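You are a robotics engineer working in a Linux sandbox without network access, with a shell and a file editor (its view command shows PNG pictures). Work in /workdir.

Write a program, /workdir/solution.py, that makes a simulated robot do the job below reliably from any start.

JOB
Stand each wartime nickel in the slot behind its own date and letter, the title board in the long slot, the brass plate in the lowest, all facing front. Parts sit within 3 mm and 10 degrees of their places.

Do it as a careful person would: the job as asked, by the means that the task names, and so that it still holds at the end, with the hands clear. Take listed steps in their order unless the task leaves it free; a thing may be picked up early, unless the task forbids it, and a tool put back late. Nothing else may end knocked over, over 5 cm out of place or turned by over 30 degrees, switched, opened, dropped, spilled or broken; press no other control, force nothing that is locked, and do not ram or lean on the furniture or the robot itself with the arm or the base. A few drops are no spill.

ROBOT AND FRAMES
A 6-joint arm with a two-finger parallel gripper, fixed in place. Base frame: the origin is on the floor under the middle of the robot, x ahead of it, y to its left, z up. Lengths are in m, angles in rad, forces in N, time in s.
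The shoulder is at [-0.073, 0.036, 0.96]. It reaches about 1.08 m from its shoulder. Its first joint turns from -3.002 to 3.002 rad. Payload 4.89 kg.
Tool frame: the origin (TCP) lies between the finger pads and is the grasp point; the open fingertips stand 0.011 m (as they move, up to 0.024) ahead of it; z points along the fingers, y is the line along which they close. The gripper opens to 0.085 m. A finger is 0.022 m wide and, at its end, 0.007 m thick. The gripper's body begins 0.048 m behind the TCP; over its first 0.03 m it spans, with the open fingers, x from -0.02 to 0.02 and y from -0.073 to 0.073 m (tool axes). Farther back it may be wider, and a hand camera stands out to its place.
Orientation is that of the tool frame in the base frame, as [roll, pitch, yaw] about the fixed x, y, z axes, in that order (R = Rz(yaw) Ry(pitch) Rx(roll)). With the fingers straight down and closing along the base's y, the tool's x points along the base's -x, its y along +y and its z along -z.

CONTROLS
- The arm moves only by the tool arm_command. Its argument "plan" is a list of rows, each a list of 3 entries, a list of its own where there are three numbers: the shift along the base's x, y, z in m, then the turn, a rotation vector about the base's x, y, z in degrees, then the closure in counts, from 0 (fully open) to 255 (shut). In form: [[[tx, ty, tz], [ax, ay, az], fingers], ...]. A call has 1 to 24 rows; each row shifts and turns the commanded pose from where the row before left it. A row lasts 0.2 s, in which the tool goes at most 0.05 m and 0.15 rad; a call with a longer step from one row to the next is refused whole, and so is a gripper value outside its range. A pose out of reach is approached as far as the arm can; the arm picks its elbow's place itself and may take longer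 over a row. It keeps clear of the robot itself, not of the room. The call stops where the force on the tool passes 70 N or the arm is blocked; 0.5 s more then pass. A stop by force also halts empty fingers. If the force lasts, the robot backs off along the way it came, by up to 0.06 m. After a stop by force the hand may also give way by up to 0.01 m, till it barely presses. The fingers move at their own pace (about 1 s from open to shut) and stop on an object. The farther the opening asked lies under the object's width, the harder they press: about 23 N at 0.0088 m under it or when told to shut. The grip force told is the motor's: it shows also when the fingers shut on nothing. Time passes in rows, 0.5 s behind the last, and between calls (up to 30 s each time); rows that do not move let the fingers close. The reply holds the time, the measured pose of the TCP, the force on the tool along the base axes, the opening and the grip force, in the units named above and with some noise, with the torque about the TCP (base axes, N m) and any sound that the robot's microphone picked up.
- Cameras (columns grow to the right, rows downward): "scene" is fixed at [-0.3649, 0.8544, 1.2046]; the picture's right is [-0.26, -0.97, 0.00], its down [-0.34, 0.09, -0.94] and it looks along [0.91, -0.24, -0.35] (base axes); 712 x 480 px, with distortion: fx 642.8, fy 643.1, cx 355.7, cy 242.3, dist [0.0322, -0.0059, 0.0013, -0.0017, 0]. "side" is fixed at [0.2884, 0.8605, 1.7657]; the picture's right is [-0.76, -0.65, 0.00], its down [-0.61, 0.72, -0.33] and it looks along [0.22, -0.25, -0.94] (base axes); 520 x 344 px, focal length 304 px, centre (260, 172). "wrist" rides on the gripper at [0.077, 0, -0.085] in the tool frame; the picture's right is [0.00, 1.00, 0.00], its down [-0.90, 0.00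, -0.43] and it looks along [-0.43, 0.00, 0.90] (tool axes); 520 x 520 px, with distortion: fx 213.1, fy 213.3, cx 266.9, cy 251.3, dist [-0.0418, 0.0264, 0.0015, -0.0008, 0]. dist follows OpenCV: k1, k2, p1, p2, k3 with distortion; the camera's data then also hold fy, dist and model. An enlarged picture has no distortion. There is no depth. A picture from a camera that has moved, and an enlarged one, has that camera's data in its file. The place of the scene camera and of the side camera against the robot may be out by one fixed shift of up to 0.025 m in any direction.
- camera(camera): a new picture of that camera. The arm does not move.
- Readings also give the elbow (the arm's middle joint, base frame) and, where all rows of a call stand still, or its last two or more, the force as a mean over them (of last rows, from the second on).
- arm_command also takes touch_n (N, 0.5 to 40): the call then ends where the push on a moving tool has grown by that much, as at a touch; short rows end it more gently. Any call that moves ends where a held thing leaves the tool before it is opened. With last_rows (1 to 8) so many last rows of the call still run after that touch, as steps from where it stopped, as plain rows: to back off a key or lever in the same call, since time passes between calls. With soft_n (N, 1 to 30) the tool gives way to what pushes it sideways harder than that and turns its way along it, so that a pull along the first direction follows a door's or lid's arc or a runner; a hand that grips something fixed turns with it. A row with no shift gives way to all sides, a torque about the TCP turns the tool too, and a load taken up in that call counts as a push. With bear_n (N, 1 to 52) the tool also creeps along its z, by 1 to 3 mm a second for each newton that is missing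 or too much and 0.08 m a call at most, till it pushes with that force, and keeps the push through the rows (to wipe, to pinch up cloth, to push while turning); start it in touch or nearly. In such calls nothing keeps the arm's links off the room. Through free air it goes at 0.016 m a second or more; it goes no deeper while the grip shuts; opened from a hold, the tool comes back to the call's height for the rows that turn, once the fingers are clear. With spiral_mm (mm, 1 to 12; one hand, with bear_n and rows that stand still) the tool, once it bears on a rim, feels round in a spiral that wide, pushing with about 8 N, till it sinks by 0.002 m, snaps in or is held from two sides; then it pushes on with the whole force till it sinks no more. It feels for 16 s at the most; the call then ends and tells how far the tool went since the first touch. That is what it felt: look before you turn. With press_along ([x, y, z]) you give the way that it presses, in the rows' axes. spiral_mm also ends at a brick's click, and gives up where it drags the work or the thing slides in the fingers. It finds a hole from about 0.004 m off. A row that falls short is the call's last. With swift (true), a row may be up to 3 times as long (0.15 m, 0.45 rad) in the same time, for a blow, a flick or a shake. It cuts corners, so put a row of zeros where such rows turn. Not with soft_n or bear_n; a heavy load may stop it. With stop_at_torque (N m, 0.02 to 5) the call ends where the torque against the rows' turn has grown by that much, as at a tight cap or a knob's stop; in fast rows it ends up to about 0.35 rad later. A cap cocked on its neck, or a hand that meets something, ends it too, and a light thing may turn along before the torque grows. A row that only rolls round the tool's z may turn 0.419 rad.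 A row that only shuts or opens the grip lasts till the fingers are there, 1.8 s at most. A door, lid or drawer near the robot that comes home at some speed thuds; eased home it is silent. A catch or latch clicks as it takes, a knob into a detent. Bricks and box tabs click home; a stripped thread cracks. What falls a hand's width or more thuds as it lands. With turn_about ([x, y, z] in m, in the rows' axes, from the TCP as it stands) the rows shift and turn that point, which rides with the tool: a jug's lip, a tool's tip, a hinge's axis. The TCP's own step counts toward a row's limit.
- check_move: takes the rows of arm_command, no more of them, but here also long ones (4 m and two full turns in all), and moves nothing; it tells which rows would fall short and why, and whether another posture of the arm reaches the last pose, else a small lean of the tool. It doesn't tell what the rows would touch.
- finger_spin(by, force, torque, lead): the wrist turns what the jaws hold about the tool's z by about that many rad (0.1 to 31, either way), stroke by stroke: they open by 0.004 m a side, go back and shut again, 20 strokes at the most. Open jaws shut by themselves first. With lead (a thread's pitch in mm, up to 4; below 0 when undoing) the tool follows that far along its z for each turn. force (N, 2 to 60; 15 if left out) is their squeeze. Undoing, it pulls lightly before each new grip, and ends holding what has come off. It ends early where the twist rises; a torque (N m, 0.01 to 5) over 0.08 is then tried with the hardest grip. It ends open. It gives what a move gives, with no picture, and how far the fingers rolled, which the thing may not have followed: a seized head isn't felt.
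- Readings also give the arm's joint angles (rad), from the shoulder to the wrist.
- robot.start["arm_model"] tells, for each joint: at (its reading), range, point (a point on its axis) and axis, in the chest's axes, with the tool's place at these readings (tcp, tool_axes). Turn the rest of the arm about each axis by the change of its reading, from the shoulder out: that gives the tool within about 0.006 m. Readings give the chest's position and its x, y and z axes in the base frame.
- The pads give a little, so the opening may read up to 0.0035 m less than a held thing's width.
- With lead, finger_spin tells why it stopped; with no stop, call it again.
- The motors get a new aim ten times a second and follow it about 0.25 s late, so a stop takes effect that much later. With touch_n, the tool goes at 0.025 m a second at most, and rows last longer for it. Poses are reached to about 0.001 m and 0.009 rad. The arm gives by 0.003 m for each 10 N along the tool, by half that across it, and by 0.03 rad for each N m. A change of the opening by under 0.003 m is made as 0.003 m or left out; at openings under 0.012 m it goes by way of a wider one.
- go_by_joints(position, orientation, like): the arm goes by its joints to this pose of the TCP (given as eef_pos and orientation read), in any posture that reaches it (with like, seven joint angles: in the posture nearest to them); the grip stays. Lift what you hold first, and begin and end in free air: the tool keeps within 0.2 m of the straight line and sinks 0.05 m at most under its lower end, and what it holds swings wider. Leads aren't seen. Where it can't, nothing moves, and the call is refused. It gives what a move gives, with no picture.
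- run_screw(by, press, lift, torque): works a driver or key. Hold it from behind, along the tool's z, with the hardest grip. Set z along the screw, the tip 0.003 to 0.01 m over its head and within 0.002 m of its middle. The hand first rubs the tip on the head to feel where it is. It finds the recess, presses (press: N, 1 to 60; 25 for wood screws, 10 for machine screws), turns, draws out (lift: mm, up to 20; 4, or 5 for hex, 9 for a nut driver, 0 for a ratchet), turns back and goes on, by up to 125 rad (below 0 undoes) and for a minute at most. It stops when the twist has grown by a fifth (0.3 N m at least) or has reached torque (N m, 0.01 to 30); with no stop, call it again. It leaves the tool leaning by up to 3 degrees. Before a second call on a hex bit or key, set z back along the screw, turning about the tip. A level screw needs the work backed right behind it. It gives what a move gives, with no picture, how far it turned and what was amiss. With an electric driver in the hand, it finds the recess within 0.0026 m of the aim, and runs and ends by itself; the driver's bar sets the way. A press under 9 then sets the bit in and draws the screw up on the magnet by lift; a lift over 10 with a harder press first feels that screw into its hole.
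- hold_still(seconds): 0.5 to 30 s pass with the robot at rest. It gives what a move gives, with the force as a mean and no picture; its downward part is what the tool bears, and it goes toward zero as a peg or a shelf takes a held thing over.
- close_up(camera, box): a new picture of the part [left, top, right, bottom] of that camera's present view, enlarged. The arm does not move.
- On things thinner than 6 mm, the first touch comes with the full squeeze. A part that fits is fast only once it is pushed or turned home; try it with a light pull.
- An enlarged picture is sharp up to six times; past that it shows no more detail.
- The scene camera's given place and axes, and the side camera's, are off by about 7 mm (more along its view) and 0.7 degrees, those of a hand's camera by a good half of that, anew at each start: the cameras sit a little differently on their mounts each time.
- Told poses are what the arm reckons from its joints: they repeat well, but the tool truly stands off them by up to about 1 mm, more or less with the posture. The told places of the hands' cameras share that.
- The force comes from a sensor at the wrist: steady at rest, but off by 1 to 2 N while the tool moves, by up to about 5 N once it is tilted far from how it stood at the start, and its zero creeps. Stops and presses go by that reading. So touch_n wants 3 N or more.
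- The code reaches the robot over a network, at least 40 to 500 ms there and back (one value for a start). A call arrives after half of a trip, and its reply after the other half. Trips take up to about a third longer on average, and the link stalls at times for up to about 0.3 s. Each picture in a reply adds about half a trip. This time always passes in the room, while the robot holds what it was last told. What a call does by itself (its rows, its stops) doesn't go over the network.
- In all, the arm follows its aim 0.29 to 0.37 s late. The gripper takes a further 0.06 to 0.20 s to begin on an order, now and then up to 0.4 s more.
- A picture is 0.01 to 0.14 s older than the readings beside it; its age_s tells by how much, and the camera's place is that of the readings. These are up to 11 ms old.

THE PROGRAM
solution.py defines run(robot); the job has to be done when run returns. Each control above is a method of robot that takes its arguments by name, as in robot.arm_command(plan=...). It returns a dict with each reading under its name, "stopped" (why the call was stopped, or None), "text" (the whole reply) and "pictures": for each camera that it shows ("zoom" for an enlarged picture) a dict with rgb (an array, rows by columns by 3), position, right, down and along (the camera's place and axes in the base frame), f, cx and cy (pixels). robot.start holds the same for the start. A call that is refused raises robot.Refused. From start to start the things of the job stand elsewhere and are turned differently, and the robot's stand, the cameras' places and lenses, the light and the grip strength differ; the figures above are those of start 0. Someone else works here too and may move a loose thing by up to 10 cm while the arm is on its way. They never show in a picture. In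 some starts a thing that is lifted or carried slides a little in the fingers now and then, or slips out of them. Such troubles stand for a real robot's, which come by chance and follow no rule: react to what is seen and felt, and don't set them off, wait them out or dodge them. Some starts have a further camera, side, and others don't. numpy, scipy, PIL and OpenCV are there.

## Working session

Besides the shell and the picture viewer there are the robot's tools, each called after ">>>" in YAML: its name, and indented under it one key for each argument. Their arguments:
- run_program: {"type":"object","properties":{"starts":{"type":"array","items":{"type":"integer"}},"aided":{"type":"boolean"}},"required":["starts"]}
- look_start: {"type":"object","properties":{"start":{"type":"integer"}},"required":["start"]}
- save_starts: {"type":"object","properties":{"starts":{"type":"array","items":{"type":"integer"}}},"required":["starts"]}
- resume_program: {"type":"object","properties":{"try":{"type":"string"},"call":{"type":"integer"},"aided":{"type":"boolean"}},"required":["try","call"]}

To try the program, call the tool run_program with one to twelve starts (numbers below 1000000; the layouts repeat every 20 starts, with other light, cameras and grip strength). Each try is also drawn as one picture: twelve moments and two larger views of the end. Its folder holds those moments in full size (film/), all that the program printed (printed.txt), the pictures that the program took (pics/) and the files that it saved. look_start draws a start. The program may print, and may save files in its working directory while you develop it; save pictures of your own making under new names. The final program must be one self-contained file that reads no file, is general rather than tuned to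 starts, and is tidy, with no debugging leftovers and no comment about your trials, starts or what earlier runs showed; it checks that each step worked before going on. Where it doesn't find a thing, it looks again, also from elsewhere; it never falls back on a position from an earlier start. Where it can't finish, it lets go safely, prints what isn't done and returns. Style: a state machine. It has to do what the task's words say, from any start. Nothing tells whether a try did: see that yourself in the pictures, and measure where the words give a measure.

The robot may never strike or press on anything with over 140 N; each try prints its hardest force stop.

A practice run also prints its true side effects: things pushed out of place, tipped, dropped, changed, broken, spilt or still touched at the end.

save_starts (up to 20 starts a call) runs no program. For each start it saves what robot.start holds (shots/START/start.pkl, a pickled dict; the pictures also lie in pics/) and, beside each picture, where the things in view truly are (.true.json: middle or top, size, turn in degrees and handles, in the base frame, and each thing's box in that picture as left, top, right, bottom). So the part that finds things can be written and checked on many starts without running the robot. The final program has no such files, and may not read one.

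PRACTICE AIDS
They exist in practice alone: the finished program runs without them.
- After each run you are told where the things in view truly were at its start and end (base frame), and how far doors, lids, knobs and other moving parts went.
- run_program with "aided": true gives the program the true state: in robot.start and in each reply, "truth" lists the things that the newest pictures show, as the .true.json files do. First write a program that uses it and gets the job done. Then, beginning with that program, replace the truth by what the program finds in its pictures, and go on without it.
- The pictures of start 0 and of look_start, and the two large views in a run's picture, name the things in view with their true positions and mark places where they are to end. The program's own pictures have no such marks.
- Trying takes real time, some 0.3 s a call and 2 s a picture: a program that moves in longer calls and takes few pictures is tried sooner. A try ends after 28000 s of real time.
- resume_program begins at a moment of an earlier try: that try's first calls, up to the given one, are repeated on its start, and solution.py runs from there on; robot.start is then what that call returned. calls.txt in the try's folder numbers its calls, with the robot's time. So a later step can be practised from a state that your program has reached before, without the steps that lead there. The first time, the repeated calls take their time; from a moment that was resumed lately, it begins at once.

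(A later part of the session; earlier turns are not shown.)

```bash
cd /workdir && cat src/e_room.py src/b_vision2.py
```

```text
# ---------------------------------------------------------------- the room as known

# How far a thing may be off its expected frame, along and about its own axes.
LOOSE = np.array([50 * MM, 50 * MM, 30 * MM, 0.5 * DEG, 0.5 * DEG, 10 * DEG])
ON_TABLE = np.array([50 * MM, 50 * MM, 0.7 * MM, 0.15 * DEG, 0.15 * DEG, 10 * DEG])
STANDING = np.array([20 * MM, 20 * MM, 0.25 * MM, 1 * DEG, 0.2 * DEG, 10 * DEG])
IN_SLOT = np.array([20 * MM, 0.3 * MM, 20 * MM, 1 * DEG, 10 * DEG, 0.5 * DEG])
ASLANT = np.array([20 * MM, 3 * MM, 20 * MM, 5 * DEG, 10 * DEG, 0.5 * DEG])
FREE = np.array([20 * MM, 20 * MM, 20 * MM, 15 * DEG, 15 * DEG, 15 * DEG])
LEANS = np.array([0, -8, 8]) * DEG
SEATED = np.array([2.4, 2.4, 3.2]) * MM
LEANING = np.array([3, 10, 4]) * MM


class Room:
    """Where the table, the stand and the parts are, as far as the pictures have shown."""

    def __init__(self, table):
        self.table = table
        self.stand = None
        self.labels = [label_print(k, None) for k in range(len(LABELS))]
        self.parts = [Part(date, HOLDER, holder_prints(date)) for date in DATES]
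        self.parts += [Part("title board", TITLE, TITLE_PRINTS, LONG_SLOT),
                       Part("brass plate", PLATE, PLATE_PRINTS, LOWEST_SLOT)]
        self.named = {part.name: part for part in self.parts}

    def fixtures(self):
        """The table, the stand, the trays and their rests, as boxes (frame, size)."""
        boxes = [(pose([0, 0, self.table - 0.05]), np.array([4, 4, 0.1]))]
        for front, top in STEPS if self.stand is not None else []:
            depth = STAND_SIZE[1] / 2 - front
            boxes.append((self.stand @ pose([0, front + depth / 2, top / 2]),
                          np.array([STAND_SIZE[0], depth, top])))
        for part in self.parts:
            if part.rest is not None:
                (width, thickness, height), rise = part.kind.size, part.kind.rest_height
                boxes.append((part.rest @ pose(UP * (rise - height) / 2),
                              np.array([width + 14 * MM, thickness + 10 * MM, rise])))
                if part.kind is not HOLDER:
                    boxes.append((self.tray_of(part), TRAY_SIZE))
        return boxes

    @staticmethod
    def tray_of(part):
        return part.rest @ pose(-BACK_REST - UP * (part.kind.size[2] + TRAY_SIZE[2]) / 2)

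    def others(self, part=None, seated=False):
        """The other parts as boxes, where they are or else where they are to end."""
        return [(self.seat_of(other) if seated else other.pose, other.kind.size)
                for other in self.parts if other is not part and other.pose is not None]

    def covered(self, part, frame, others):
        """Whether another part is in the way of this one at that frame or just above."""
        points = carry(frame, lattice(part.kind.size, 9))
        points = np.vstack([points + UP * rise * MM for rise in (0, 13, 30)])
        return clearances(points, others) < -2 * MM

    def seat_of(self, part):
        return self.stand @ part.seat

    def in_stand(self, frame):
        inside = np.abs(carry(inverse(self.stand), frame[:3, 3])[:2]) < STAND_SIZE[:2] / 2
        return inside.all() and is_upright(frame)

    def stopovers(self, part, others, near):
        """Frames at which to set a part down for a new grasp.

        It may stand in a free slot, stand on a tray behind an empty rest, or lie on that rest.
        """
        def nearest_free(frames, count):
            free = [frame for frame in frames if not self.covered(part, frame, others)]
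            return sorted(free, key=lambda frame: np.linalg.norm(frame[:3, 3] - near))[:count]
        _, thickness, height = part.kind.size
        seats = [self.seat_of(other) for other in self.parts if other.kind is part.kind]
        frames = [seat @ pose(UP * (part.kind.height(spin) - height) / 2) @ spin @ flip
                  for seat in [self.seat_of(part)] + nearest_free(seats, 1)
                  for spin in QUARTER_TURNS for flip in HALF_TURNS]
        rests = [other.rest @ pose(-UP * HOLDER.size[2] / 2) for other in self.parts
                 if other.kind is HOLDER and other.moved]
        behind = [rest @ pose([0, 33 * MM, height / 2]) for rest in rests if part.kind is not TITLE]
        frames += [frame @ flip for frame in nearest_free(behind, 2) for flip in HALF_TURNS]
        face_down = (part.last if part.pose is None else part.pose)[2, 1] > 0.5
        lying = shifted(turn([math.pi * (face_down - 0.5), 0, 0]),
                        UP * (HOLDER.rest_height + thickness / 2))
        return frames + [frame @ turn([0, eighth * 45 * DEG, 0])
                         for frame in nearest_free([rest @ lying for rest in rests], 2)
                         for eighth in range(8)]

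    def landing_spots(self, part, phase):
        """Spots ever farther from the way between a part's rest and where it was last."""
        way = np.linspace(part.last[:3, 3], part.rest[:3, 3], 5)[[0, 4, 2, 1, 3]] * [1, 1, 0]
        spots = [way[0]]
        for radius, turns, point in itertools.product((0, 0.125, 0.24), range(12), way):
            spot = point + radius * heading(phase + turns * 150 * DEG)
            if np.linalg.norm(spots - spot, axis=1).min() > (0.115 if radius else 0.07):
                spots.append(spot)
        return np.array(spots) + UP * (self.table + 0.025)

    def is_known(self, frame):
        return any(distance(frame, other) < 5 * MM for other, _ in self.others())

    def standing_height(self, kind):
        return self.table + TRAY_SIZE[2] + kind.size[2] / 2

    def spot_stand(self, view, level, spread):
        """The stand's frame and sightings in a view, wherever it is; or None."""
        found = [track([view], guess, self.labels, spread, 8 * MM, 4)
                 for guess in stand_guesses(view, level)[:3]]
        return max(filter(None, found), key=lambda fit: len(fit[1]), default=None)

    def note_stand(self, view, anywhere):
        """Updates the stand's frame, and that of the parts in it. Tells whether it was seen."""
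        prior = shifted(self.stand, UP * (self.table - self.stand[2, 3]))
        found = (track([view], prior, self.labels, ON_TABLE, 5 * MM, 3)
                 or anywhere and self.spot_stand(view, self.table, ON_TABLE))
        if not found or not self.labels_agree(view, *found):
            return False
        self.stand = found[0]
        for part in self.parts:
            if part.berth is not None:
                part.pose = self.stand @ part.berth
        return True

    def labels_agree(self, view, frame, sightings):
        """Whether the labels read as they should; a fit that is one slot off does not."""
        return np.mean([DATES[date_scores(view, frame, s.lettering).argmax()] == s.lettering.date
                        for s in sightings]) > 0.6

    def note_rest(self, part, frame):
        """Notes a part that stands on its tray. A tray that has moved takes its rests along."""
        half = UP * part.kind.size[2] / 2
        rest = upright(carry(frame, -half) + half, bearing(frame[:, 0]))
        if part.kind is not HOLDER and part.rest is not None and distance(part.rest, rest) > 4 * MM:
            tray = [(self.tray_of(part), TRAY_SIZE + UP)]
            for other in self.parts:
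                if other.moved and clearances(other.rest[None, :3, 3], tray) < 0:
                    other.rest = rest @ inverse(part.rest) @ other.rest
        part.pose, part.rest = frame, rest

    def note_resting(self, view, part):
        """Tells whether the view shows the part in its rest, where it may lean."""
        rest = shifted(part.rest, UP * (self.standing_height(part.kind) - part.rest[2, 3]))
        for lean in LEANS:
            found = track([view], leaning(rest, part.kind, lean), part.prints, STANDING, 6 * MM)
            if found and (part.kind is not HOLDER or read_holder(view, found[0]) == part.name):
                self.note_rest(part, found[0])
                return True
        return False

    def note_standing(self, view):
        """Notes each missing part that stands on a tray in this view."""
        wanted = {part.name: part for part in self.parts if part.pose is None and not part.moved}
        searches = [(HOLDER, holder_prints(None), None)] if set(wanted) & set(DATES) else []
        searches += [(p.kind, p.prints, p) for p in wanted.values() if p.kind is not HOLDER]
        for kind, prints, known in searches:
            for guess in standing_guesses(view, prints[0], self.standing_height(kind)):
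                found = not self.is_known(guess) and track([view], guess, prints, STANDING, 6 * MM,
                                                           min(len(prints), 2))
                part = found and (known or wanted.get(read_holder(view, found[0])))
                if part:
                    self.note_rest(part, found[0])
                    part.shade = shade_of(view, part.pose, kind)

    def note_part(self, part, frame, views):
        """Notes the part at that frame; or the holder that it turns out to be, by its date.

        The views are those that show its lettering.
        """
        if part.kind is HOLDER and views:
            view = max(views, key=lambda view: view.facing(frame @ FACE))
            other = self.named.get(read_holder(view, frame), part)
            if other is not part and not other.placed:
                part.mislay()
                other.mislay()
                part.last, part = other.last, other
        error = inverse(self.seat_of(part)) @ frame
        part.pose, part.moved, part.searches = frame, True, 0
        part.read = part.read or bool(views)
        part.placed = ((np.abs(error[:3, 3] + UP * MM) < SEATED).all()
                       and angle_between(error, np.eye(4)) < 7 * DEG
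                       and (part.kind is PLATE or bool(views)))
        part.leans = (not part.placed and part.kind is not PLATE and bool(views)
                      and (np.abs(error[:3, 3]) < LEANING).all() and error[0, 0] > math.cos(3 * DEG)
                      and error[2, 2] > 0)
        if part.placed:
            part.berth, part.pose = part.seat, self.seat_of(part)
        return part

    def note_slotted(self, views, part):
        """Tells whether the views show the part in the slot into which it was put."""
        for lean in LEANS:
            frame = leaning(self.stand @ part.berth, part.kind, lean)
            fits = [track(views, frame @ spin, part.marks, ASLANT if views[1:] else IN_SLOT, 8 * MM)
                    for spin in part.kind.spins]
            if any(fits):
                break
        frame, sightings = max(filter(None, fits), key=lambda fit: len(reading(fit[1])),
                               default=(None, []))
        if not reading(sightings):
            if len(sightings) < 2:
                return False
            if not part.read and max(view.facing(frame @ FACE) for view in views) > 0.43:
                frame = frame @ HALF_TURNS[1]
        part = self.note_part(part, frame, reading(sightings))
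        part.berth = inverse(self.stand) @ part.pose
        return True

    def by_lettering(self, views, part):
        """The frame of a part that is about upright, from its lettering in two views or more."""
        for view in views:
            guesses = [part.rest, self.seat_of(part)]
            guesses += standing_guesses(view, part.prints[0], self.standing_height(part.kind))
            for guess in guesses:
                if self.is_known(guess):
                    continue
                found = track([view], guess, part.prints, FREE, 10 * MM)
                found = found and track(views, found[0], part.prints, FREE, 6 * MM)
                read_in = set(reading(found[1])) if found and not self.is_known(found[0]) else ()
                if len(read_in) > 1 and (part.kind is not HOLDER
                                         or any(read_holder(seen, found[0]) for seen in read_in)):
                    return found[0], reading(found[1])
        return None

    def by_outline(self, views, part, near):
        """The frame of a part that lies or leans anyhow, and the views that show its lettering."""
        evidence = [Evidence(view, part, self.others(part)) for view in views]
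        guesses = outline_guesses(evidence, part.kind, near)
        guesses += [[part.rest], [part.rest @ HALF_TURNS[1]], [self.seat_of(part)]]
        frame, score = fit_outline(evidence, part.kind, guesses)
        tint = max(seen.tint(frame, Wireframe(part.kind)) for seen in evidence)
        frame, read_in = orient(views, part, frame)
        clear = score > (0.55 if part.kind is HOLDER else 0.6) and tint > 0
        if (clear or read_in) and not self.is_known(frame):
            return frame, read_in
        return None

# ---------------------------------------------------------------- seeing a part that has fallen

COIN_RADIUS = 10.6 * MM
COIN_HEIGHT = -2 * MM
OVER_KNOWN = 0.5
ROUGH = np.array([1 * MM, 1 * MM, 1 * MM, 0.7 * DEG, 1 * DEG, 1 * DEG])


def shades(rgb):
    """Redness, yellowness and brightness of each pixel, all as logarithms."""
    logs = np.log(cv2.GaussianBlur(rgb, (0, 0), 0.8) + 4)
    return np.dstack([logs[..., 0] - logs[..., 1], logs[..., 1] - logs[..., 2], logs.mean(axis=2)])


def shade_of(view, frame, kind):
    """The shade of a part's front."""
    plane = frame @ pose([0, -kind.size[1] / 2, kind.size[2] / 5]) @ FACE
    spots = np.mgrid[-0.4:0.4:9j, -0.25:0.25:5j, 0:1].reshape(3, -1).T * kind.size[[0, 2, 1]]
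    return np.median(sample(shades(view.rgb), view.project(carry(plane, spots))[None])[0], axis=0)


def sample(image, pixels):
    return cv2.remap(image, np.ascontiguousarray(pixels, np.float32), None, cv2.INTER_LINEAR)


class Wireframe:
    """Short strokes along a part's edges and coin rims, each with the two faces that meet there."""

    def __init__(self, kind):
        strokes = []
        for a, b, c in ((0, 1, 2), (2, 1, 0)):
            for first, second, step in itertools.product((-1, 1), (-1, 1), np.arange(-3.5, 4) / 8):
                along, side, face = np.eye(3)[a], first * np.eye(3)[c], second * np.eye(3)[b]
                middle = (along * step + (side + face) / 2) * kind.size
                strokes.append((middle, along, face, side, kind.size[a] / 8))
        for sign, angle in itertools.product((-1, 1), np.arange(12) * 30 * DEG):
            if kind is HOLDER:
                face, spoke = sign * np.eye(3)[1], np.array([math.cos(angle), 0, math.sin(angle)])
                middle = face * kind.size / 2 + UP * COIN_HEIGHT + COIN_RADIUS * spoke
                strokes.append((middle, np.cross(face, spoke), face, 0 * face, 10 * MM))
        middles, alongs, self.faces, self.sides, self.weights = map(np.array, zip(*strokes))
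        self.middles, self.on_coin = middles, ~self.sides.any(axis=1)
        self.points = np.vstack([middles, middles + alongs * MM]).astype(np.float32)
        inner = np.mgrid[-0.4:0.4:6j, 0:1, -0.4:0.4:4j].reshape(3, -1).T * kind.size
        self.inner = inner.astype(np.float32)
        self.outer = 1.6 * self.inner[np.abs(inner / kind.size).max(axis=1) > 0.39]

    def strengths(self, eyes):
        """How much each stroke counts, for eyes given in the part's frame."""
        face = eyes @ self.faces.T - (self.middles * self.faces).sum(axis=1)
        side = eyes @ self.sides.T - (self.middles * self.sides).sum(axis=1)
        edge = np.array([0, 1, 0.3])[(face > 0).astype(int) + (side > 0)]
        coin = np.clip(2.5 * face / np.linalg.norm(eyes, axis=1, keepdims=True), 0, 1)
        return np.where(self.on_coin, coin, edge) * self.weights


class Evidence:
    """What one view shows of a part: edges, its colour and coins. Known things are left out."""

    def __init__(self, view, part, known):
        self.view = view
        self.known = np.array([frame[:3, 3] for frame, _ in known]).reshape(-1, 3)
        self.free = np.ones(view.rgb.shape[:2], np.float32)
        for frame, size in known:
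            outline = view.project(carry(frame, corners(size + 2 * MM)))
            if np.abs(outline).max() < 5000:
                cv2.fillConvexPoly(self.free, cv2.convexHull(outline.astype(np.int32)), 0)
        weight = np.maximum(self.free, OVER_KNOWN * (part.kind is HOLDER))
        self.shades = shades(view.rgb)
        across, down = (cv2.Sobel(self.shades * np.float32([2, 2, 1]), -1, *order, scale=1 / 8)
                        for order in ((1, 0), (0, 1)))
        xx, yy, xy = (product.sum(axis=2) for product in (across ** 2, down ** 2, across * down))
        size = np.sqrt(xx + yy) + 1e-6
        slant = np.dstack([yy - xx, -2 * xy]) * (weight / (size * (size + 0.035)))[..., None]
        self.edges = [cv2.GaussianBlur(slant, (0, 0), blur) * gain
                      for blur, gain in ((5, 3), (2.5, 1.7), (0.6, 1))]
        self.colour = None
        if part.kind is not HOLDER:
            red, yellow, light = np.moveaxis(self.shades - part.shade.astype(np.float32), 2, 0)
            if part.kind is TITLE:
                match = np.minimum((0.17 - red - yellow) / 0.1, (1.0 - light) / 0.3)
            else:
                match = np.minimum((yellow - red + 0.22) / 0.1,
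                                   (light + 0.7 + 1.5 * np.maximum(yellow, 0)) / 0.3)
            self.colour = cv2.GaussianBlur(np.clip(match, -1, 1) * self.free, (0, 0), 4)

    def coins(self):
        """Frames of holders that would show the coins in this view, each in both its slants."""
        grey = np.clip((self.shades[..., 2] - 2) * 70, 0, 255).astype(np.uint8)
        found = []
        for region in cv2.MSER_create(3, 60, 6000, 0.5).detectRegions(grey)[0]:
            hull = cv2.convexHull(region)
            spread = np.cov(region.T) + np.eye(2) / 12
            area = 4 * math.pi * math.sqrt(max(np.linalg.det(spread), 0))
            if len(hull) < 8 or len(region) < 0.985 * area:
                continue
            rays = np.c_[region, np.ones(len(region))] @ np.linalg.inv(self.view.matrix[:, :3]).T
            rays /= np.linalg.norm(rays, axis=1, keepdims=True)
            (_, minor, major), axes = np.linalg.eigh(np.cov(rays.T))
            ray, ratio = rays.mean(axis=0), math.sqrt(minor / major)
            centre = self.view.eye + ray * COIN_RADIUS / (2 * math.sqrt(major))
            aside = np.linalg.norm(np.cross(self.known - self.view.eye, ray), axis=1)
            if (ratio > 0.18 and aside.min(initial=1) > 8 * MM
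                    and all(np.linalg.norm(centre - other) > 8 * MM for other, _ in found)):
                found += [(centre, ratio * ray + sign * math.sqrt(1 - ratio ** 2) * axes[:, 1])
                          for sign in (-1, 1)]
        return [facing_frame(centre + back * HOLDER.size[1] / 2, back) for centre, back in found]

    def pixels(self, frames, points):
        matrices = (self.view.matrix @ frames).astype(np.float32)
        image = points @ matrices[:, :, :3].transpose(0, 2, 1) + matrices[:, None, :, 3]
        return image[..., :2] / np.maximum(image[..., 2:], 1e-3)

    def tint(self, frame, wireframe):
        """How well the part's colour fills its face at that frame."""
        if self.colour is None:
            return 1
        return sample(self.colour, self.pixels(frame[None], wireframe.inner)).mean()

    def agreement(self, frames, wireframe, level):
        """For each frame, how well the part there explains the view, and how much of it shows."""
        middles, ends = np.split(self.pixels(frames, wireframe.points), 2, axis=1)
        across, down = np.moveaxis(ends - middles, 2, 0)
        slant = sample(self.edges[level], middles)
        along = ((slant[..., 0] * (across ** 2 - down ** 2) + slant[..., 1] * 2 * across * down)
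                 / (across ** 2 + down ** 2 + 0.05))
        eyes = np.einsum("nij,ni->nj", frames[:, :3, :3], self.view.eye - frames[:, :3, 3])
        strengths = wireframe.strengths(eyes)
        score = (np.maximum(along, -0.1) * strengths).sum(axis=1)
        if self.colour is not None:
            inside = sample(self.colour, self.pixels(frames, wireframe.inner)).mean(axis=1)
            around = sample(self.colour, self.pixels(frames, wireframe.outer))
            open_to_view = np.abs(eyes[:, 1]) / np.linalg.norm(eyes, axis=1) + 0.15
            score += ((inside - np.maximum(around, 0).mean(axis=1)) * open_to_view
                      * strengths.sum(axis=1) * (1.0, 0.5, 0.2)[level])
        return score, strengths.sum(axis=1)


def facing_frame(position, back):
    """A frame at the position whose y runs along back."""
    across = np.cross(back, UP + [0.01, 0.02, 0])
    across /= np.linalg.norm(across)
    return pose(position, np.column_stack([across, back / np.linalg.norm(back),
                                           np.cross(across, back) / np.linalg.norm(back)]))


def outline_guesses(evidence, kind, near):
    """Many rough frames for the part, from the coins or from the patches of its colour."""
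    if kind is HOLDER:
        coins = [frame for seen in evidence for frame in seen.coins()
                 if -0.035 < frame[2, 3] - near[2] < 0.12]
        return [[frame @ turn([0, spin * DEG, 0]) @ pose(-UP * COIN_HEIGHT)
                 for spin in range(0, 360, 10)] for frame in coins]
    cells = near + np.mgrid[-0.16:0.16:65j, -0.16:0.16:65j, -0.02:0.1:25j].reshape(3, 65, -1).T
    votes = sum(sample(cv2.GaussianBlur(np.maximum(seen.colour, 0), (0, 0), kind.size[2] * 400),
                       seen.view.project(cells)) ** 0.5 for seen in evidence).ravel()
    best = np.argsort(-votes)[:3000:10]
    centres = best_apart([(votes[k], pose(cells.reshape(-1, 3)[k])) for k in best], 3)
    backs = [math.sin(slope) * heading(yaw) + math.cos(slope) * UP
             for slope in np.arange(1, 92, 15) * DEG
             for yaw in np.linspace(0, math.tau, 1 + int(24 * math.sin(slope)), endpoint=False)]
    spins = np.array([turn([0, spin * DEG, 0]) for spin in range(0, 180, 12)])
    return [list(facing_frame(centre[:3, 3], back) @ spins) for centre in centres for back in backs]


def fit_outline(evidence, kind, groups):
    """The frame whose outline best agrees with the views, and its score; from groups of guesses."""
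    wireframe, chance = Wireframe(kind), np.random.default_rng(0)

    def scores(frames, level):
        sums = sum(np.array(seen.agreement(frames.reshape(-1, 4, 4), wireframe, level))
                   for seen in evidence)
        return (sums[0] / sums[1]).reshape(frames.shape[:-2])

    def changed(frames, changes):
        steps = np.tile(np.eye(4), (*changes.shape[:-1], 1, 1))
        steps[..., :3, 3] = changes[..., :3]
        steps[..., :3, :3] = Rotation.from_rotvec(
            changes[..., 3:].reshape(-1, 3)).as_matrix().reshape(*changes.shape[:-1], 3, 3)
        return frames @ steps

    frames = np.array([group[k] for group in groups
                       for k in np.argsort(-scores(np.array(group), 0))[:3]])
    size = np.r_[[1, 1, 1], 2.5 / kind.size[[2, 0, 0]]] * (2 if kind is TITLE else 1)
    for level, count, spread in ((0, 24, 4), (1, 12, 2), (2, 4, 1), (2, 4, 0.4)):
        frames = frames[np.argsort(-scores(frames, level))[:count]]
        if spread == 1 and kind is HOLDER:
            frames = np.vstack([frames @ spin for spin in QUARTER_TURNS])
        for shrink in np.geomspace(1, 0.35, 7):
            changes = chance.normal(size=(len(frames), 40, 6)) * size * spread * MM * shrink
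            order = np.argsort(-scores(changed(frames[:, None], changes), level), axis=1)
            best = np.take_along_axis(changes, order[:, :4, None], axis=1)
            frames = changed(frames, best.mean(axis=1))
    final = scores(frames, 2)
    return frames[final.argmax()], float(final.max())


def orient(views, part, frame):
    """Tells front from back and top from bottom, by the lettering or else by the turn before.

    Gives the frame and the views that show the lettering.
    """
    same = [frame @ spin @ flip for spin in part.kind.spins for flip in HALF_TURNS]
    seen = [sum(s.score for s in sight_all(views, option, part.prints, 4 * MM)) for option in same]
    if max(seen) > 0:
        frame = same[np.argmax(seen)]
    else:
        frame = min(same[:2] if part.kind is HOLDER else same,
                    key=lambda option: angle_between(option, part.last)
                    + 3 * max(view.facing(option @ FACE) for view in views))
    frame, sightings = track(views, frame, part.marks, ROUGH, 5 * MM) or (frame, [])
    return frame, reading(sightings)
```

```bash
cd /workdir && cat src/b_vision.py dev/b5.py; cat dev/ed.py
```

```text
# ---------------------------------------------------------------- seeing

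TONES = {"white": lambda rgb: rgb.min(axis=2),
         "gold": lambda rgb: rgb[..., 0],
         "dark": lambda rgb: 255 - (rgb[..., 0] + rgb[..., 1]) / 2,
         "etched": lambda rgb: 255 - rgb[..., 0],
         "dull": lambda rgb: 255 + rgb[..., 2] - rgb[..., 0],
         "paper": lambda rgb: rgb[..., 1]}


class View:
    """An enlarged picture of the hand camera, whose told place is corrected by mount."""

    def __init__(self, picture, mount):
        self.rgb = picture["rgb"].astype(np.float32)
        axes = np.column_stack([picture["right"], picture["down"], picture["along"]])
        self.told = pose(picture["position"], Rotation.from_matrix(axes).as_matrix())
        self.lens = np.array([[picture["f"], 0, picture["cx"] - 0.5],
                              [0, picture["f"], picture["cy"] - 0.5], [0, 0, 1]])
        self.tones = {}
        self.set_mount(mount)

    def set_mount(self, mount):
        self.camera = nudged(self.told, mount)
        self.eye = self.camera[:3, 3]
        self.matrix = self.lens @ inverse(self.camera)[:3]

    def project(self, points):
        image = np.asarray(points) @ self.matrix[:, :3].T + self.matrix[:, 3]
        return image[..., :2] / np.maximum(image[..., 2:], 1e-6)

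    def shows(self, points):
        pixels = self.project(points)
        return ((pixels > 1) & (pixels < np.array(self.rgb.shape[1::-1]) - 2)).all(axis=-1)

    def on_level(self, point, height):
        """Where the line of sight through the point crosses that height."""
        ray = point - self.eye
        return self.eye + ray * (height - self.eye[2]) / ray[2]

    def ground(self, height):
        """The picture's corners on the level plane at that height."""
        rows, cols = self.rgb.shape[:2]
        pixels = np.array([[0, 0, 1], [cols, 0, 1], [cols, rows, 1], [0, rows, 1]])
        rays = pixels @ np.linalg.inv(self.matrix[:, :3]).T
        rays /= np.linalg.norm(rays, axis=1, keepdims=True)
        return self.eye + rays * (height - self.eye[2]) / np.minimum(rays[:, 2:], -0.45)

    def facing(self, plane):
        ray = self.eye - plane[:3, 3]
        return float(ray @ plane[:3, 2] / np.linalg.norm(ray))

    def pitch_at(self, point):
        return float((point - self.eye) @ self.camera[:3, 2] / self.lens[0, 0])

    def flatten(self, plane, shape, pitch, tone):
        """The plane as seen square on, and the map from those pixels to the plane's x, y, 1."""
        if tone not in self.tones:
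            self.tones[tone] = np.ascontiguousarray(TONES[tone](self.rgb))
        grid = np.array([[pitch, 0, -pitch * (shape[1] - 1) / 2],
                         [0, -pitch, pitch * (shape[0] - 1) / 2], [0, 0, 1]])
        flat = cv2.warpPerspective(self.tones[tone], self.matrix @ plane[:, [0, 1, 3]] @ grid,
                                   (int(shape[1]), int(shape[0])),
                                   flags=cv2.INTER_LINEAR | cv2.WARP_INVERSE_MAP,
                                   borderMode=cv2.BORDER_REPLICATE)
        return without_sheen(flat, pitch, tone), grid


def on_plane(plane, grid, pixels):
    pixels = np.asarray(pixels, float)
    return carry(plane, (pixels @ grid[:, :2].T + grid[:, 2]) * [1, 1, 0])


def likeness(flat, pattern):
    """Correlation with the pattern at each shift; patches without contrast score nothing."""
    shape = pattern.shape
    centred = pattern - pattern.mean()
    product = cv2.matchTemplate(flat, centred / np.linalg.norm(centred), cv2.TM_CCORR)
    inner = np.s_[:product.shape[0], :product.shape[1]]
    mean = cv2.boxFilter(flat, -1, shape[::-1], anchor=(0, 0))[inner]
    square = cv2.sqrBoxFilter(flat, -1, shape[::-1], anchor=(0, 0))[inner]
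    return product / np.sqrt((np.maximum(square - mean ** 2, 0) + 4) * pattern.size)


def peaks(scores, least, count):
    tops = (scores >= cv2.dilate(scores, np.ones((7, 15), np.uint8))) & (scores > least)
    rows, cols = np.nonzero(tops)
    best = np.argsort(-scores[rows, cols])[:count]
    return [(float(scores[rows[k], cols[k]]), np.array([cols[k], rows[k]])) for k in best]


class Sighting:
    """Points of a thing, in its own frame, and the pixels at which a view shows them."""

    def __init__(self, view, lettering, points, pixels, score):
        self.view, self.lettering = view, lettering
        self.points, self.pixels, self.score = points, pixels, score

    def misfit(self, frame):
        return (self.view.project(carry(frame, self.points)) - self.pixels).ravel()


def sight(view, frame, lettering, reach):
    """Finds the lettering within reach of where a thing at that frame would show it."""
    plane = frame @ lettering.place
    facing = view.facing(plane)
    if facing < 0.2 or not view.shows(plane[:3, 3]):
        return None
    native = view.pitch_at(plane[:3, 3])
    pitch = max(0.3 * MM, 0.8 * native)
    pattern = lettering.picture(pitch, max(0.7, 0.6 * native / math.sqrt(facing) / pitch))
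    margin = int(reach / pitch) + 3
    flat, grid = view.flatten(plane, np.array(pattern.shape) + 2 * margin, pitch, lettering.tone)
    _, score, _, shift = cv2.minMaxLoc(likeness(flat, pattern))
    if score < 0.4:
        return None
    warp = np.array([[1, 0, shift[0]], [0, 1, shift[1]]], np.float32)
    try:
        score, warp = cv2.findTransformECC(
            pattern, flat, warp, cv2.MOTION_AFFINE,
            (cv2.TERM_CRITERIA_COUNT | cv2.TERM_CRITERIA_EPS, 30, 1e-4), None, 3)
    except cv2.error:
        return None
    spots = corners([0.6, 0.6 * (lettering is not PLATE_EDGE), 0])[::2, :2] * pattern.shape[::-1]
    spots += (np.array(pattern.shape[::-1]) - 1) / 2
    found = on_plane(plane, grid, spots @ warp[:, :2].T + warp[:, 2])
    ends = np.array([[0, 0], [1, 0], [1, 1], [0, 1]]) * pattern.shape[::-1]
    whole = view.shows(on_plane(plane, grid, ends @ warp[:, :2].T + warp[:, 2])).all()
    if score < 0.7 or not whole or np.abs(warp[:, :2] - np.eye(2)).max() > 0.45:
        return None
    return Sighting(view, lettering, on_plane(lettering.place, grid, spots + margin),
                    view.project(found), score)


def sight_all(views, frame, prints, reach):
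    found = (sight(view, frame, lettering, reach) for view in views for lettering in prints)
    return [sighting for sighting in found if sighting]


def solve(sightings, prior, spread):
    """The frame that fits the sightings, within about spread (own axes) of the prior."""
    def misfit(change):
        frame = nudged(prior, change * spread)
        return np.concatenate([s.misfit(frame) / 0.3 for s in sightings] + [change])
    change = least_squares(misfit, np.zeros(6), loss="soft_l1", f_scale=2.0, max_nfev=40).x
    return nudged(prior, change * spread)


def track(views, frame, prints, spread, reach, least=1):
    """Refines a thing's frame on its prints. Gives the frame and the sightings, or None."""
    prior, sightings = frame, []
    for window in (reach, min(reach, 4 * MM), 1.5 * MM):
        sightings = sight_all(views, frame, prints, window)
        if len(sightings) < least:
            return None
        frame = solve(sightings, prior, spread)
    sightings = [s for s in sightings if np.abs(s.misfit(frame)).max() < 2.5]
    return (frame, sightings) if len(sightings) >= least else None


def reading(sightings):
    """The views in which the sightings are of lettering."""
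    return [s.view for s in sightings if s.lettering is not PLATE_EDGE]


def date_scores(view, frame, lettering):
    """How well the last digit and the letter printed there agree with each date."""
    plane, width, tone = frame @ lettering.place, lettering.size[0], lettering.tone
    pitch, scores = 0.4 * MM, []
    blur = max(0.7, 0.7 * view.pitch_at(plane[:3, 3]) / pitch)
    for date in DATES:
        pattern = Print(DATE_INK[date], width, plane, tone).picture(pitch, blur)
        flat, _ = view.flatten(plane, np.array(pattern.shape) + 4, pitch, tone)
        cuts = np.round(np.array([0.52, 0.74, 1.0]) * pattern.shape[1]).astype(int)
        scores.append(np.mean([likeness(flat[:, a:b + 4], pattern[:, a:b]).max()
                               for a, b in zip(cuts, cuts[1:])]))
    return np.array(scores)


def read_holder(view, frame):
    """The date on the holder at that frame, or None where it is in doubt."""
    scores = date_scores(view, frame, holder_prints(None)[0])
    second, best = np.sort(scores)[-2:]
    return DATES[scores.argmax()] if best > 0.8 and best - second > 0.025 else None


def stand_guesses(view, level):
    """Frames of a stand on a table at that level whose labels fall on bright oblongs."""
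    pitch = 2 * MM
    pattern = np.zeros((12, 27), np.float32)
    pattern[2:10, 2:25] = 1
    pattern[4:8, 4:23] = 0.6
    pattern = cv2.GaussianBlur(pattern, (0, 0), 0.7)
    middle = (np.array(pattern.shape[::-1]) - 1) / 2
    height = level + LABELS[:, 2].mean()
    ground = view.ground(height)
    guesses = []
    for yaw in np.arange(0, 180, 6) * DEG:
        local = carry(inverse(upright([0, 0, height], yaw)), ground)
        plane = upright([0, 0, height], yaw) @ pose((local.min(0) + local.max(0)) / 2)
        flat, grid = view.flatten(plane, np.ptp(local, axis=0)[1::-1] / pitch + 30, pitch, "paper")
        scores = likeness(flat, pattern)
        near = np.pad(cv2.dilate(scores, np.ones((5, 5), np.uint8)), 1)
        to_plane = np.linalg.inv(view.matrix @ plane[:, [0, 1, 3]] @ grid)
        for (_, pixel), flip in itertools.product(peaks(scores, 0.55, 8), (0, math.pi)):
            point = on_plane(plane, grid, pixel + middle)
            spread = carry(upright([0, 0, 0], yaw + flip), LABELS)
            origins = np.array([view.on_level(point, level + z) for z in LABELS[:, 2]]) - spread
            image = view.project(origins[:, None] + spread) @ to_plane[:, :2].T + to_plane[:, 2]
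            cells = np.round(image[..., :2] / image[..., 2:] - middle).astype(int) + 1
            cells = np.clip(cells, 0, np.array(near.shape[::-1]) - 1)
            support = np.maximum(near[cells[..., 1], cells[..., 0]] - 0.3, 0).sum(axis=1)
            guesses.append((support.max(), upright(origins[support.argmax()], yaw + flip)))
    guesses.sort(key=lambda guess: -guess[0])
    return [frame for support, frame in guesses[:6] if support > 1.2]


def standing_guesses(view, lettering, height):
    """Frames of upright parts, their middle at that height, that would show this lettering."""
    pitch = 0.9 * MM
    pattern = lettering.picture(pitch, 0.9)
    middle = (np.array(pattern.shape[::-1]) - 1) / 2
    level = height + lettering.place[2, 3]
    ground = view.ground(level)
    guesses = []
    for yaw in np.arange(0, 360, 10) * DEG:
        axes = upright([view.eye[0], view.eye[1], level], yaw)
        local = carry(inverse(axes), ground)
        depth = max(local[:, 1].min(), 0.3 * (view.eye[2] - level))
        while depth < local[:, 1].max():
            span = min(np.ptp(local[:, 0]), 2.4 * depth)
            centre = np.clip((local[:, 0].min() + local[:, 0].max()) / 2, -span / 4, span / 4)
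            plane = axes @ pose([centre, depth, 0]) @ FACE
            slack = 0.04 * (view.eye[2] - level) + 4 * MM
            shape = np.array(pattern.shape) + [2 * slack / pitch, span / pitch]
            flat, grid = view.flatten(plane, shape, pitch, lettering.tone)
            for score, pixel in peaks(likeness(flat, pattern), 0.55, 4):
                point = view.on_level(on_plane(plane, grid, pixel + middle), level)
                if view.shows(point):
                    frame = upright(point, yaw) @ pose(-lettering.place[:3, 3])
                    guesses.append((score, frame))
            depth *= 1.08
    return best_apart(guesses)


def best_apart(guesses, count=12):
    kept = []
    for _, frame in sorted(guesses, key=lambda guess: -guess[0]):
        if len(kept) < count and all(distance(frame, other) > 20 * MM for other in kept):
            kept.append(frame)
    return kept


# replay the searches and verifications of logged runs with the present code
import sys,time; sys.path[:0]=['/workdir','/workdir/dev']
from lg import *
import solution as S
from solution import *
np.set_printoptions(precision=1,suppress=True,linewidth=200)
def room_of(l):
    r=Room(l['table']); r.stand=l['stand']
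    for p in r.parts:
        for k,v in l['parts'][p.name].items(): setattr(p,k,v)
    for p in r.parts[:11]:
        i=np.argmin(np.linalg.norm(LABELS+LABEL_TO_SLOT-p.mouth,axis=1)); r.labels[i]=label_print(i,p.name)
    return r
def near(ls,F,p):
    T=[t for l in ls for t in l['truth'] or [] if ('holder' if p.kind is HOLDER else p.name) in t['name']]
    if not T: return ''
    t=min(T,key=lambda t:np.linalg.norm(t['centre']-F[:3,3]))
    return f"err{(F[:3,3]-t['centre'])@F[:3,:3]*1000} yaw{(bearing(F[:,0])/DEG-t['yaw']+180)%360-180:.0f} tilt{math.degrees(math.acos(min(1,F[2,2]))):.0f}/{t['tilt']}"
fo=S.fit_outline
def fo2(ev,kind,g):
    F,sc=fo(ev,kind,g); print(f"   [outline {sc:.2f} tint {np.array([e.tint(F,Wireframe(kind)) for e in ev])}]",end=' '); return F,sc
S.fit_outline=fo2
if __name__=='__main__':
  for run in sys.argv[2:]:
    L=load(run); i=0
    while i<len(L):
        l=L[i]; j=i+1
        while j<len(L) and (L[j]['state'],L[j]['part'])==(l['state'],l['part']) and L[j]['n']-L[j-1]['n']<=4 and j-i<4: j+=1
        ls=L[i:j]; i=j
        if not eval(sys.argv[1],dict(l)): continue
        r=room_of(l); p=r.named[l['part']]; V=[View(m['pic'],m['mount']) for m in ls]
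        if l['state']=='verify':
            np0=r.note_part; out=[]
            def npart(p,F,v): q=np0(p,F,v); d=inverse(r.seat_of(q))@F; out.append(f"placed={q.placed} seen{len(v)} {d[:3,3]*1000} {turn_between(np.eye(4),d)/DEG} {near(ls,F,p)}"); return q
            r.note_part=npart
            for k in range(len(V)):
                r.note_stand(V[k],False)
                if r.note_slotted(V[:k+1],p): break
            print(run[2:],l['n'],'verify',p.name,k+1,*out)
        if l['state']=='sight_part':
            ok=r.note_resting(V[0],p); print(run[2:],l['n'],'sight',p.name,ok and near(ls,p.pose,p))
        if l['state']=='search' and len(V)==4:
            spot=np.mean([v.on_level(v.eye+np.linalg.inv(v.matrix[:,:3])@[260,260,1],.785) for v in V],0)
            f=r.by_lettering(V,p) or r.by_outline(V,p,spot); print(run[2:],l['n'],'search',p.name,f and (len(f[1]),near(ls,f[0],p)))
def sub(f,a,b,c=1):
    s=open(f).read(); assert s.count(a)>=1,(f,a); open(f,'w').write(s.replace(a,b,c))
def between(f,a,b,new):
    s=open(f).read(); i=s.index(a); j=s.index(b,i) if b else len(s); open(f,'w').write(s[:i]+new+s[j:])
A,B,B2,C,D,R,J,Z=[f'/workdir/src/{n}.py' for n in 'a_model b_vision b_vision2 c_arm d_plan e_room f_job zz_dev'.split()]
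```

```bash
cd /workdir && cat src/a_model.py | cut -c1-140 | grep -v '^    "' | head -240; OMP_NUM_THREADS=1 timeout 300 python3 dev/b5.py "state=='verify' and part[0]=='t'" 018_start60 018_start64
```

```text
"""Stands the wartime nickels, the title board and the brass plate in the stepped stand.

The hand camera finds every thing by its lettering. It is first calibrated on the stand's
labels; each part is then sighted, gripped, carried, lowered by touch and checked.
Poses are 4x4 matrices, lengths are in metres. A part's and the stand's x runs along the
lettering, y to the back and z up.
"""
import base64
import functools
import itertools
import math

import cv2
import numpy as np
from scipy.optimize import least_squares, linear_sum_assignment
from scipy.spatial.transform import Rotation

MM = 0.001
DEG = math.pi / 180
UP = np.array([0.0, 0.0, 1.0])


# ---------------------------------------------------------------- poses

def pose(position=(0, 0, 0), rotation=np.eye(3)):
    result = np.eye(4)
    result[:3, :3] = rotation
    result[:3, 3] = position
    return result


def turn(vector):
    return pose(rotation=cv2.Rodrigues(np.array(vector, float))[0])


def upright(position, yaw):
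    return pose(position) @ turn(UP * yaw)


def inverse(frame):
    return pose(-frame[:3, 3] @ frame[:3, :3], frame[:3, :3].T)


def shifted(frame, shift):
    return pose(shift) @ frame


def carry(frame, points):
    origin = frame[:3, 3] if frame.ndim == 2 else frame[..., None, :3, 3]
    return np.asarray(points) @ frame[..., :3, :3].swapaxes(-1, -2) + origin


def nudged(frame, change):
    return frame @ pose(change[:3]) @ turn(change[3:6])


def turn_between(first, second):
    return Rotation.from_matrix(second[:3, :3] @ first[:3, :3].T).as_rotvec()


def angle_between(first, second):
    return float(np.linalg.norm(turn_between(first, second)))


def distance(first, second):
    return float(np.linalg.norm(first[:3, 3] - second[:3, 3]))


def bearing(vector):
    return math.atan2(vector[1], vector[0])


def heading(angle):
    return np.array([math.cos(angle), math.sin(angle), 0.0])


def lattice(size, count):
    return np.array(list(itertools.product(np.linspace(-0.5, 0.5, count), repeat=3))) * size


def corners(size):
    return lattice(size, 2)


# ---------------------------------------------------------------- the things

# One-bit picture of the lettering at 0.2 mm a pixel: the pieces of the dates and the plate's
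# words in the top row, the title board's words below.
LETTERING = """
@SHEET@
"""
SHEET = cv2.imdecode(np.frombuffer(base64.b64decode(LETTERING), np.uint8), 0) / np.float32(255)
SHEET_PITCH = 0.2 * MM
DATES = ["1942 P", "1942 S", "1943 P", "1943 D", "1943 S", "1944 P", "1944 D", "1944 S",
         "1945 P", "1945 D", "1945 S"]
FACE = pose(rotation=[[1, 0, 0], [0, 0, -1], [0, 1, 0]])
QUARTER_TURNS = [turn([0, quarter * math.pi / 2, 0]) for quarter in range(4)]
HALF_TURNS = [np.eye(4), turn(UP * math.pi)]
BRASS_TONES = ("etched", "dull")


def without_sheen(flat, pitch, tone):
    if tone not in BRASS_TONES:
        return flat
    return flat - cv2.GaussianBlur(flat, (0, 1), 3 * MM / pitch)


class Print:

    def __init__(self, ink, width, place, tone, date=None):
        self.ink, self.place, self.tone, self.date = ink, place, tone, date
        self.size = np.array([width, width * ink.shape[0] / ink.shape[1]])

    def picture(self, pitch, blur=0.7):
        cols, rows = np.round(self.size / pitch).astype(int)
        step = pitch * self.ink.shape[1] / self.size[0]
        soft = cv2.GaussianBlur(self.ink, (0, 0), blur * step)
        across, down = np.array(self.ink.shape[::-1]) - 1 - step * np.array([cols - 1, rows - 1])
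        grid = np.array([[step, 0, across / 2], [0, step, down / 2]])
        picture = cv2.warpAffine(soft, grid, (cols, rows), borderMode=cv2.BORDER_REPLICATE,
                                 flags=cv2.INTER_LINEAR | cv2.WARP_INVERSE_MAP)
        return without_sheen(picture, pitch, self.tone)


def date_ink(date):
    digit, letter = 105 + 40 * "2345".index(date[3]), 265 + 50 * "PDS".index(date[5])
    ink = np.zeros((60, 210), np.float32)
    ink[5:55, 5:110] = SHEET[:50, :105]
    ink[5:55, 110:150] = SHEET[:50, digit:digit + 40]
    ink[5:55, 160:210] = SHEET[:50, letter:letter + 50]
    scale = 0.9846 if date[5] == "D" else 1.0
    return cv2.warpAffine(ink, np.array([[scale, 0, 6.5 * (1 - scale)],
                                         [0, scale, 29.5 * (1 - scale)]]), (210, 60))


DATE_INK = {date: date_ink(date) for date in DATES}
DATE_INK[None] = np.mean(list(DATE_INK.values()), axis=0)


class Kind:

    def __init__(self, size, slot_depth, rest_height, overlap, lean):
        self.size = np.array(size) * MM
        self.slot_depth, self.rest_height = slot_depth * MM, rest_height * MM
        self.overlap, self.lean = overlap * MM, lean * DEG
        self.spins = QUARTER_TURNS if size[0] == size[2] else QUARTER_TURNS[::2]

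    def height(self, frame):
        """How high the part stands when it is turned so."""
        return np.abs(frame[2, :3]) @ self.size

    def face_print(self, ink, width, x, z, tone):
        place = pose([x * MM, -self.size[1] / 2, z * MM]) @ FACE
        return Print(ink, width * MM, place, tone)


HOLDER = Kind((50, 6, 50), 9, 9, 25, 3.0)
TITLE = Kind((160, 6, 85), 19, 20, 28, 2.0)
PLATE = Kind((70, 4, 28), 8, 9, 13, 4.0)
KINDS = (HOLDER, TITLE, PLATE)
TRAY_SIZE = np.array([240, 200, 8]) * MM
BACK_REST = np.array([0, 68, 0]) * MM


def holder_prints(date):
    return [HOLDER.face_print(DATE_INK[date], 43.0, 0, 16.5, "white")]


TITLE_PRINTS = [TITLE.face_print(SHEET[52:115, 0:355], 70.5, -32.3, 27.7, "gold"),
                TITLE.face_print(SHEET[52:115, 355:680], 64.5, 35.3, 27.7, "gold"),
                TITLE.face_print(SHEET[137:197, 160:520], 71.5, 0, 11.1, "gold")]
# The brass mirrors what is around it, so its words may differ from it in colour alone, and its
# top edge shines.
PLATE_PRINTS = [PLATE.face_print(SHEET[:50, 415:715], 59.1, 0, 3.3, tone) for tone in BRASS_TONES]
PLATE_EDGE = Print(np.pad(np.ones((20, 345), np.float32), 15), 75 * MM,
                   pose(UP * PLATE.size[2] / 2), "paper")

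STAND_SIZE = np.array([260, 200, 70]) * MM
STEPS = [(-100 * MM, 14 * MM), (-72 * MM, 30 * MM), (-24 * MM, 50 * MM), (24 * MM, 70 * MM)]
LABELS = np.array([[63 * (k - (count - 1) / 2), -60.75 + 48 * row, 30.3 + 20 * row]
                   for row, count in enumerate((4, 4, 3)) for k in range(count)]) * MM
LABEL_SIZE = np.array([46, 15]) * MM
LABEL_TO_SLOT = np.array([0, 15, -0.3]) * MM
LONG_SLOT = np.array([0, 86.1, 70]) * MM
LOWEST_SLOT = np.array([0, -87.7, 14]) * MM


def label_print(index, date):
    return Print(DATE_INK[date], 42 * MM, pose(LABELS[index]), "dark", date)


class Part:

    def __init__(self, name, kind, prints, mouth=None):
        self.name, self.kind, self.prints = name, kind, prints
        self.marks = prints + [PLATE_EDGE] * (kind is PLATE)
        self.mouth = mouth      # the mouth of its own slot, in the stand's frame
        self.rest = None        # its frame as it stood on its tray
        self.pose = None        # its frame as last seen, or None while it is missing
        self.last = None        # its frame before it went missing
        self.berth = None       # its frame in the stand's, while it is in a slot there
        self.shade = None
        self.read = True        # whether its lettering has shown which way round it is
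        self.moved = False
        self.placed = False
        self.leans = False      # whether it is in its place but for leaning
        self.attempts = 0
        self.searches = 0
        self.barred = []        # grasps that have failed on it

    def berth_at(self, mouth, spin=np.eye(4)):
        """The part's frame in the stand's, when it is stood in that slot and turned so."""
        return shifted(spin, mouth + UP * (self.kind.height(spin) / 2 - self.kind.slot_depth))

    @property
    def seat(self):
        return self.berth_at(self.mouth)

    def mislay(self):
        if self.pose is not None:
            self.last = self.pose
        self.pose, self.berth, self.placed, self.leans = None, None, False, False

8_start60 406 verify title board 4
8_start60 415 verify title board 1
8_start64 412 verify title board 4
8_start64 421 verify title board 2
```

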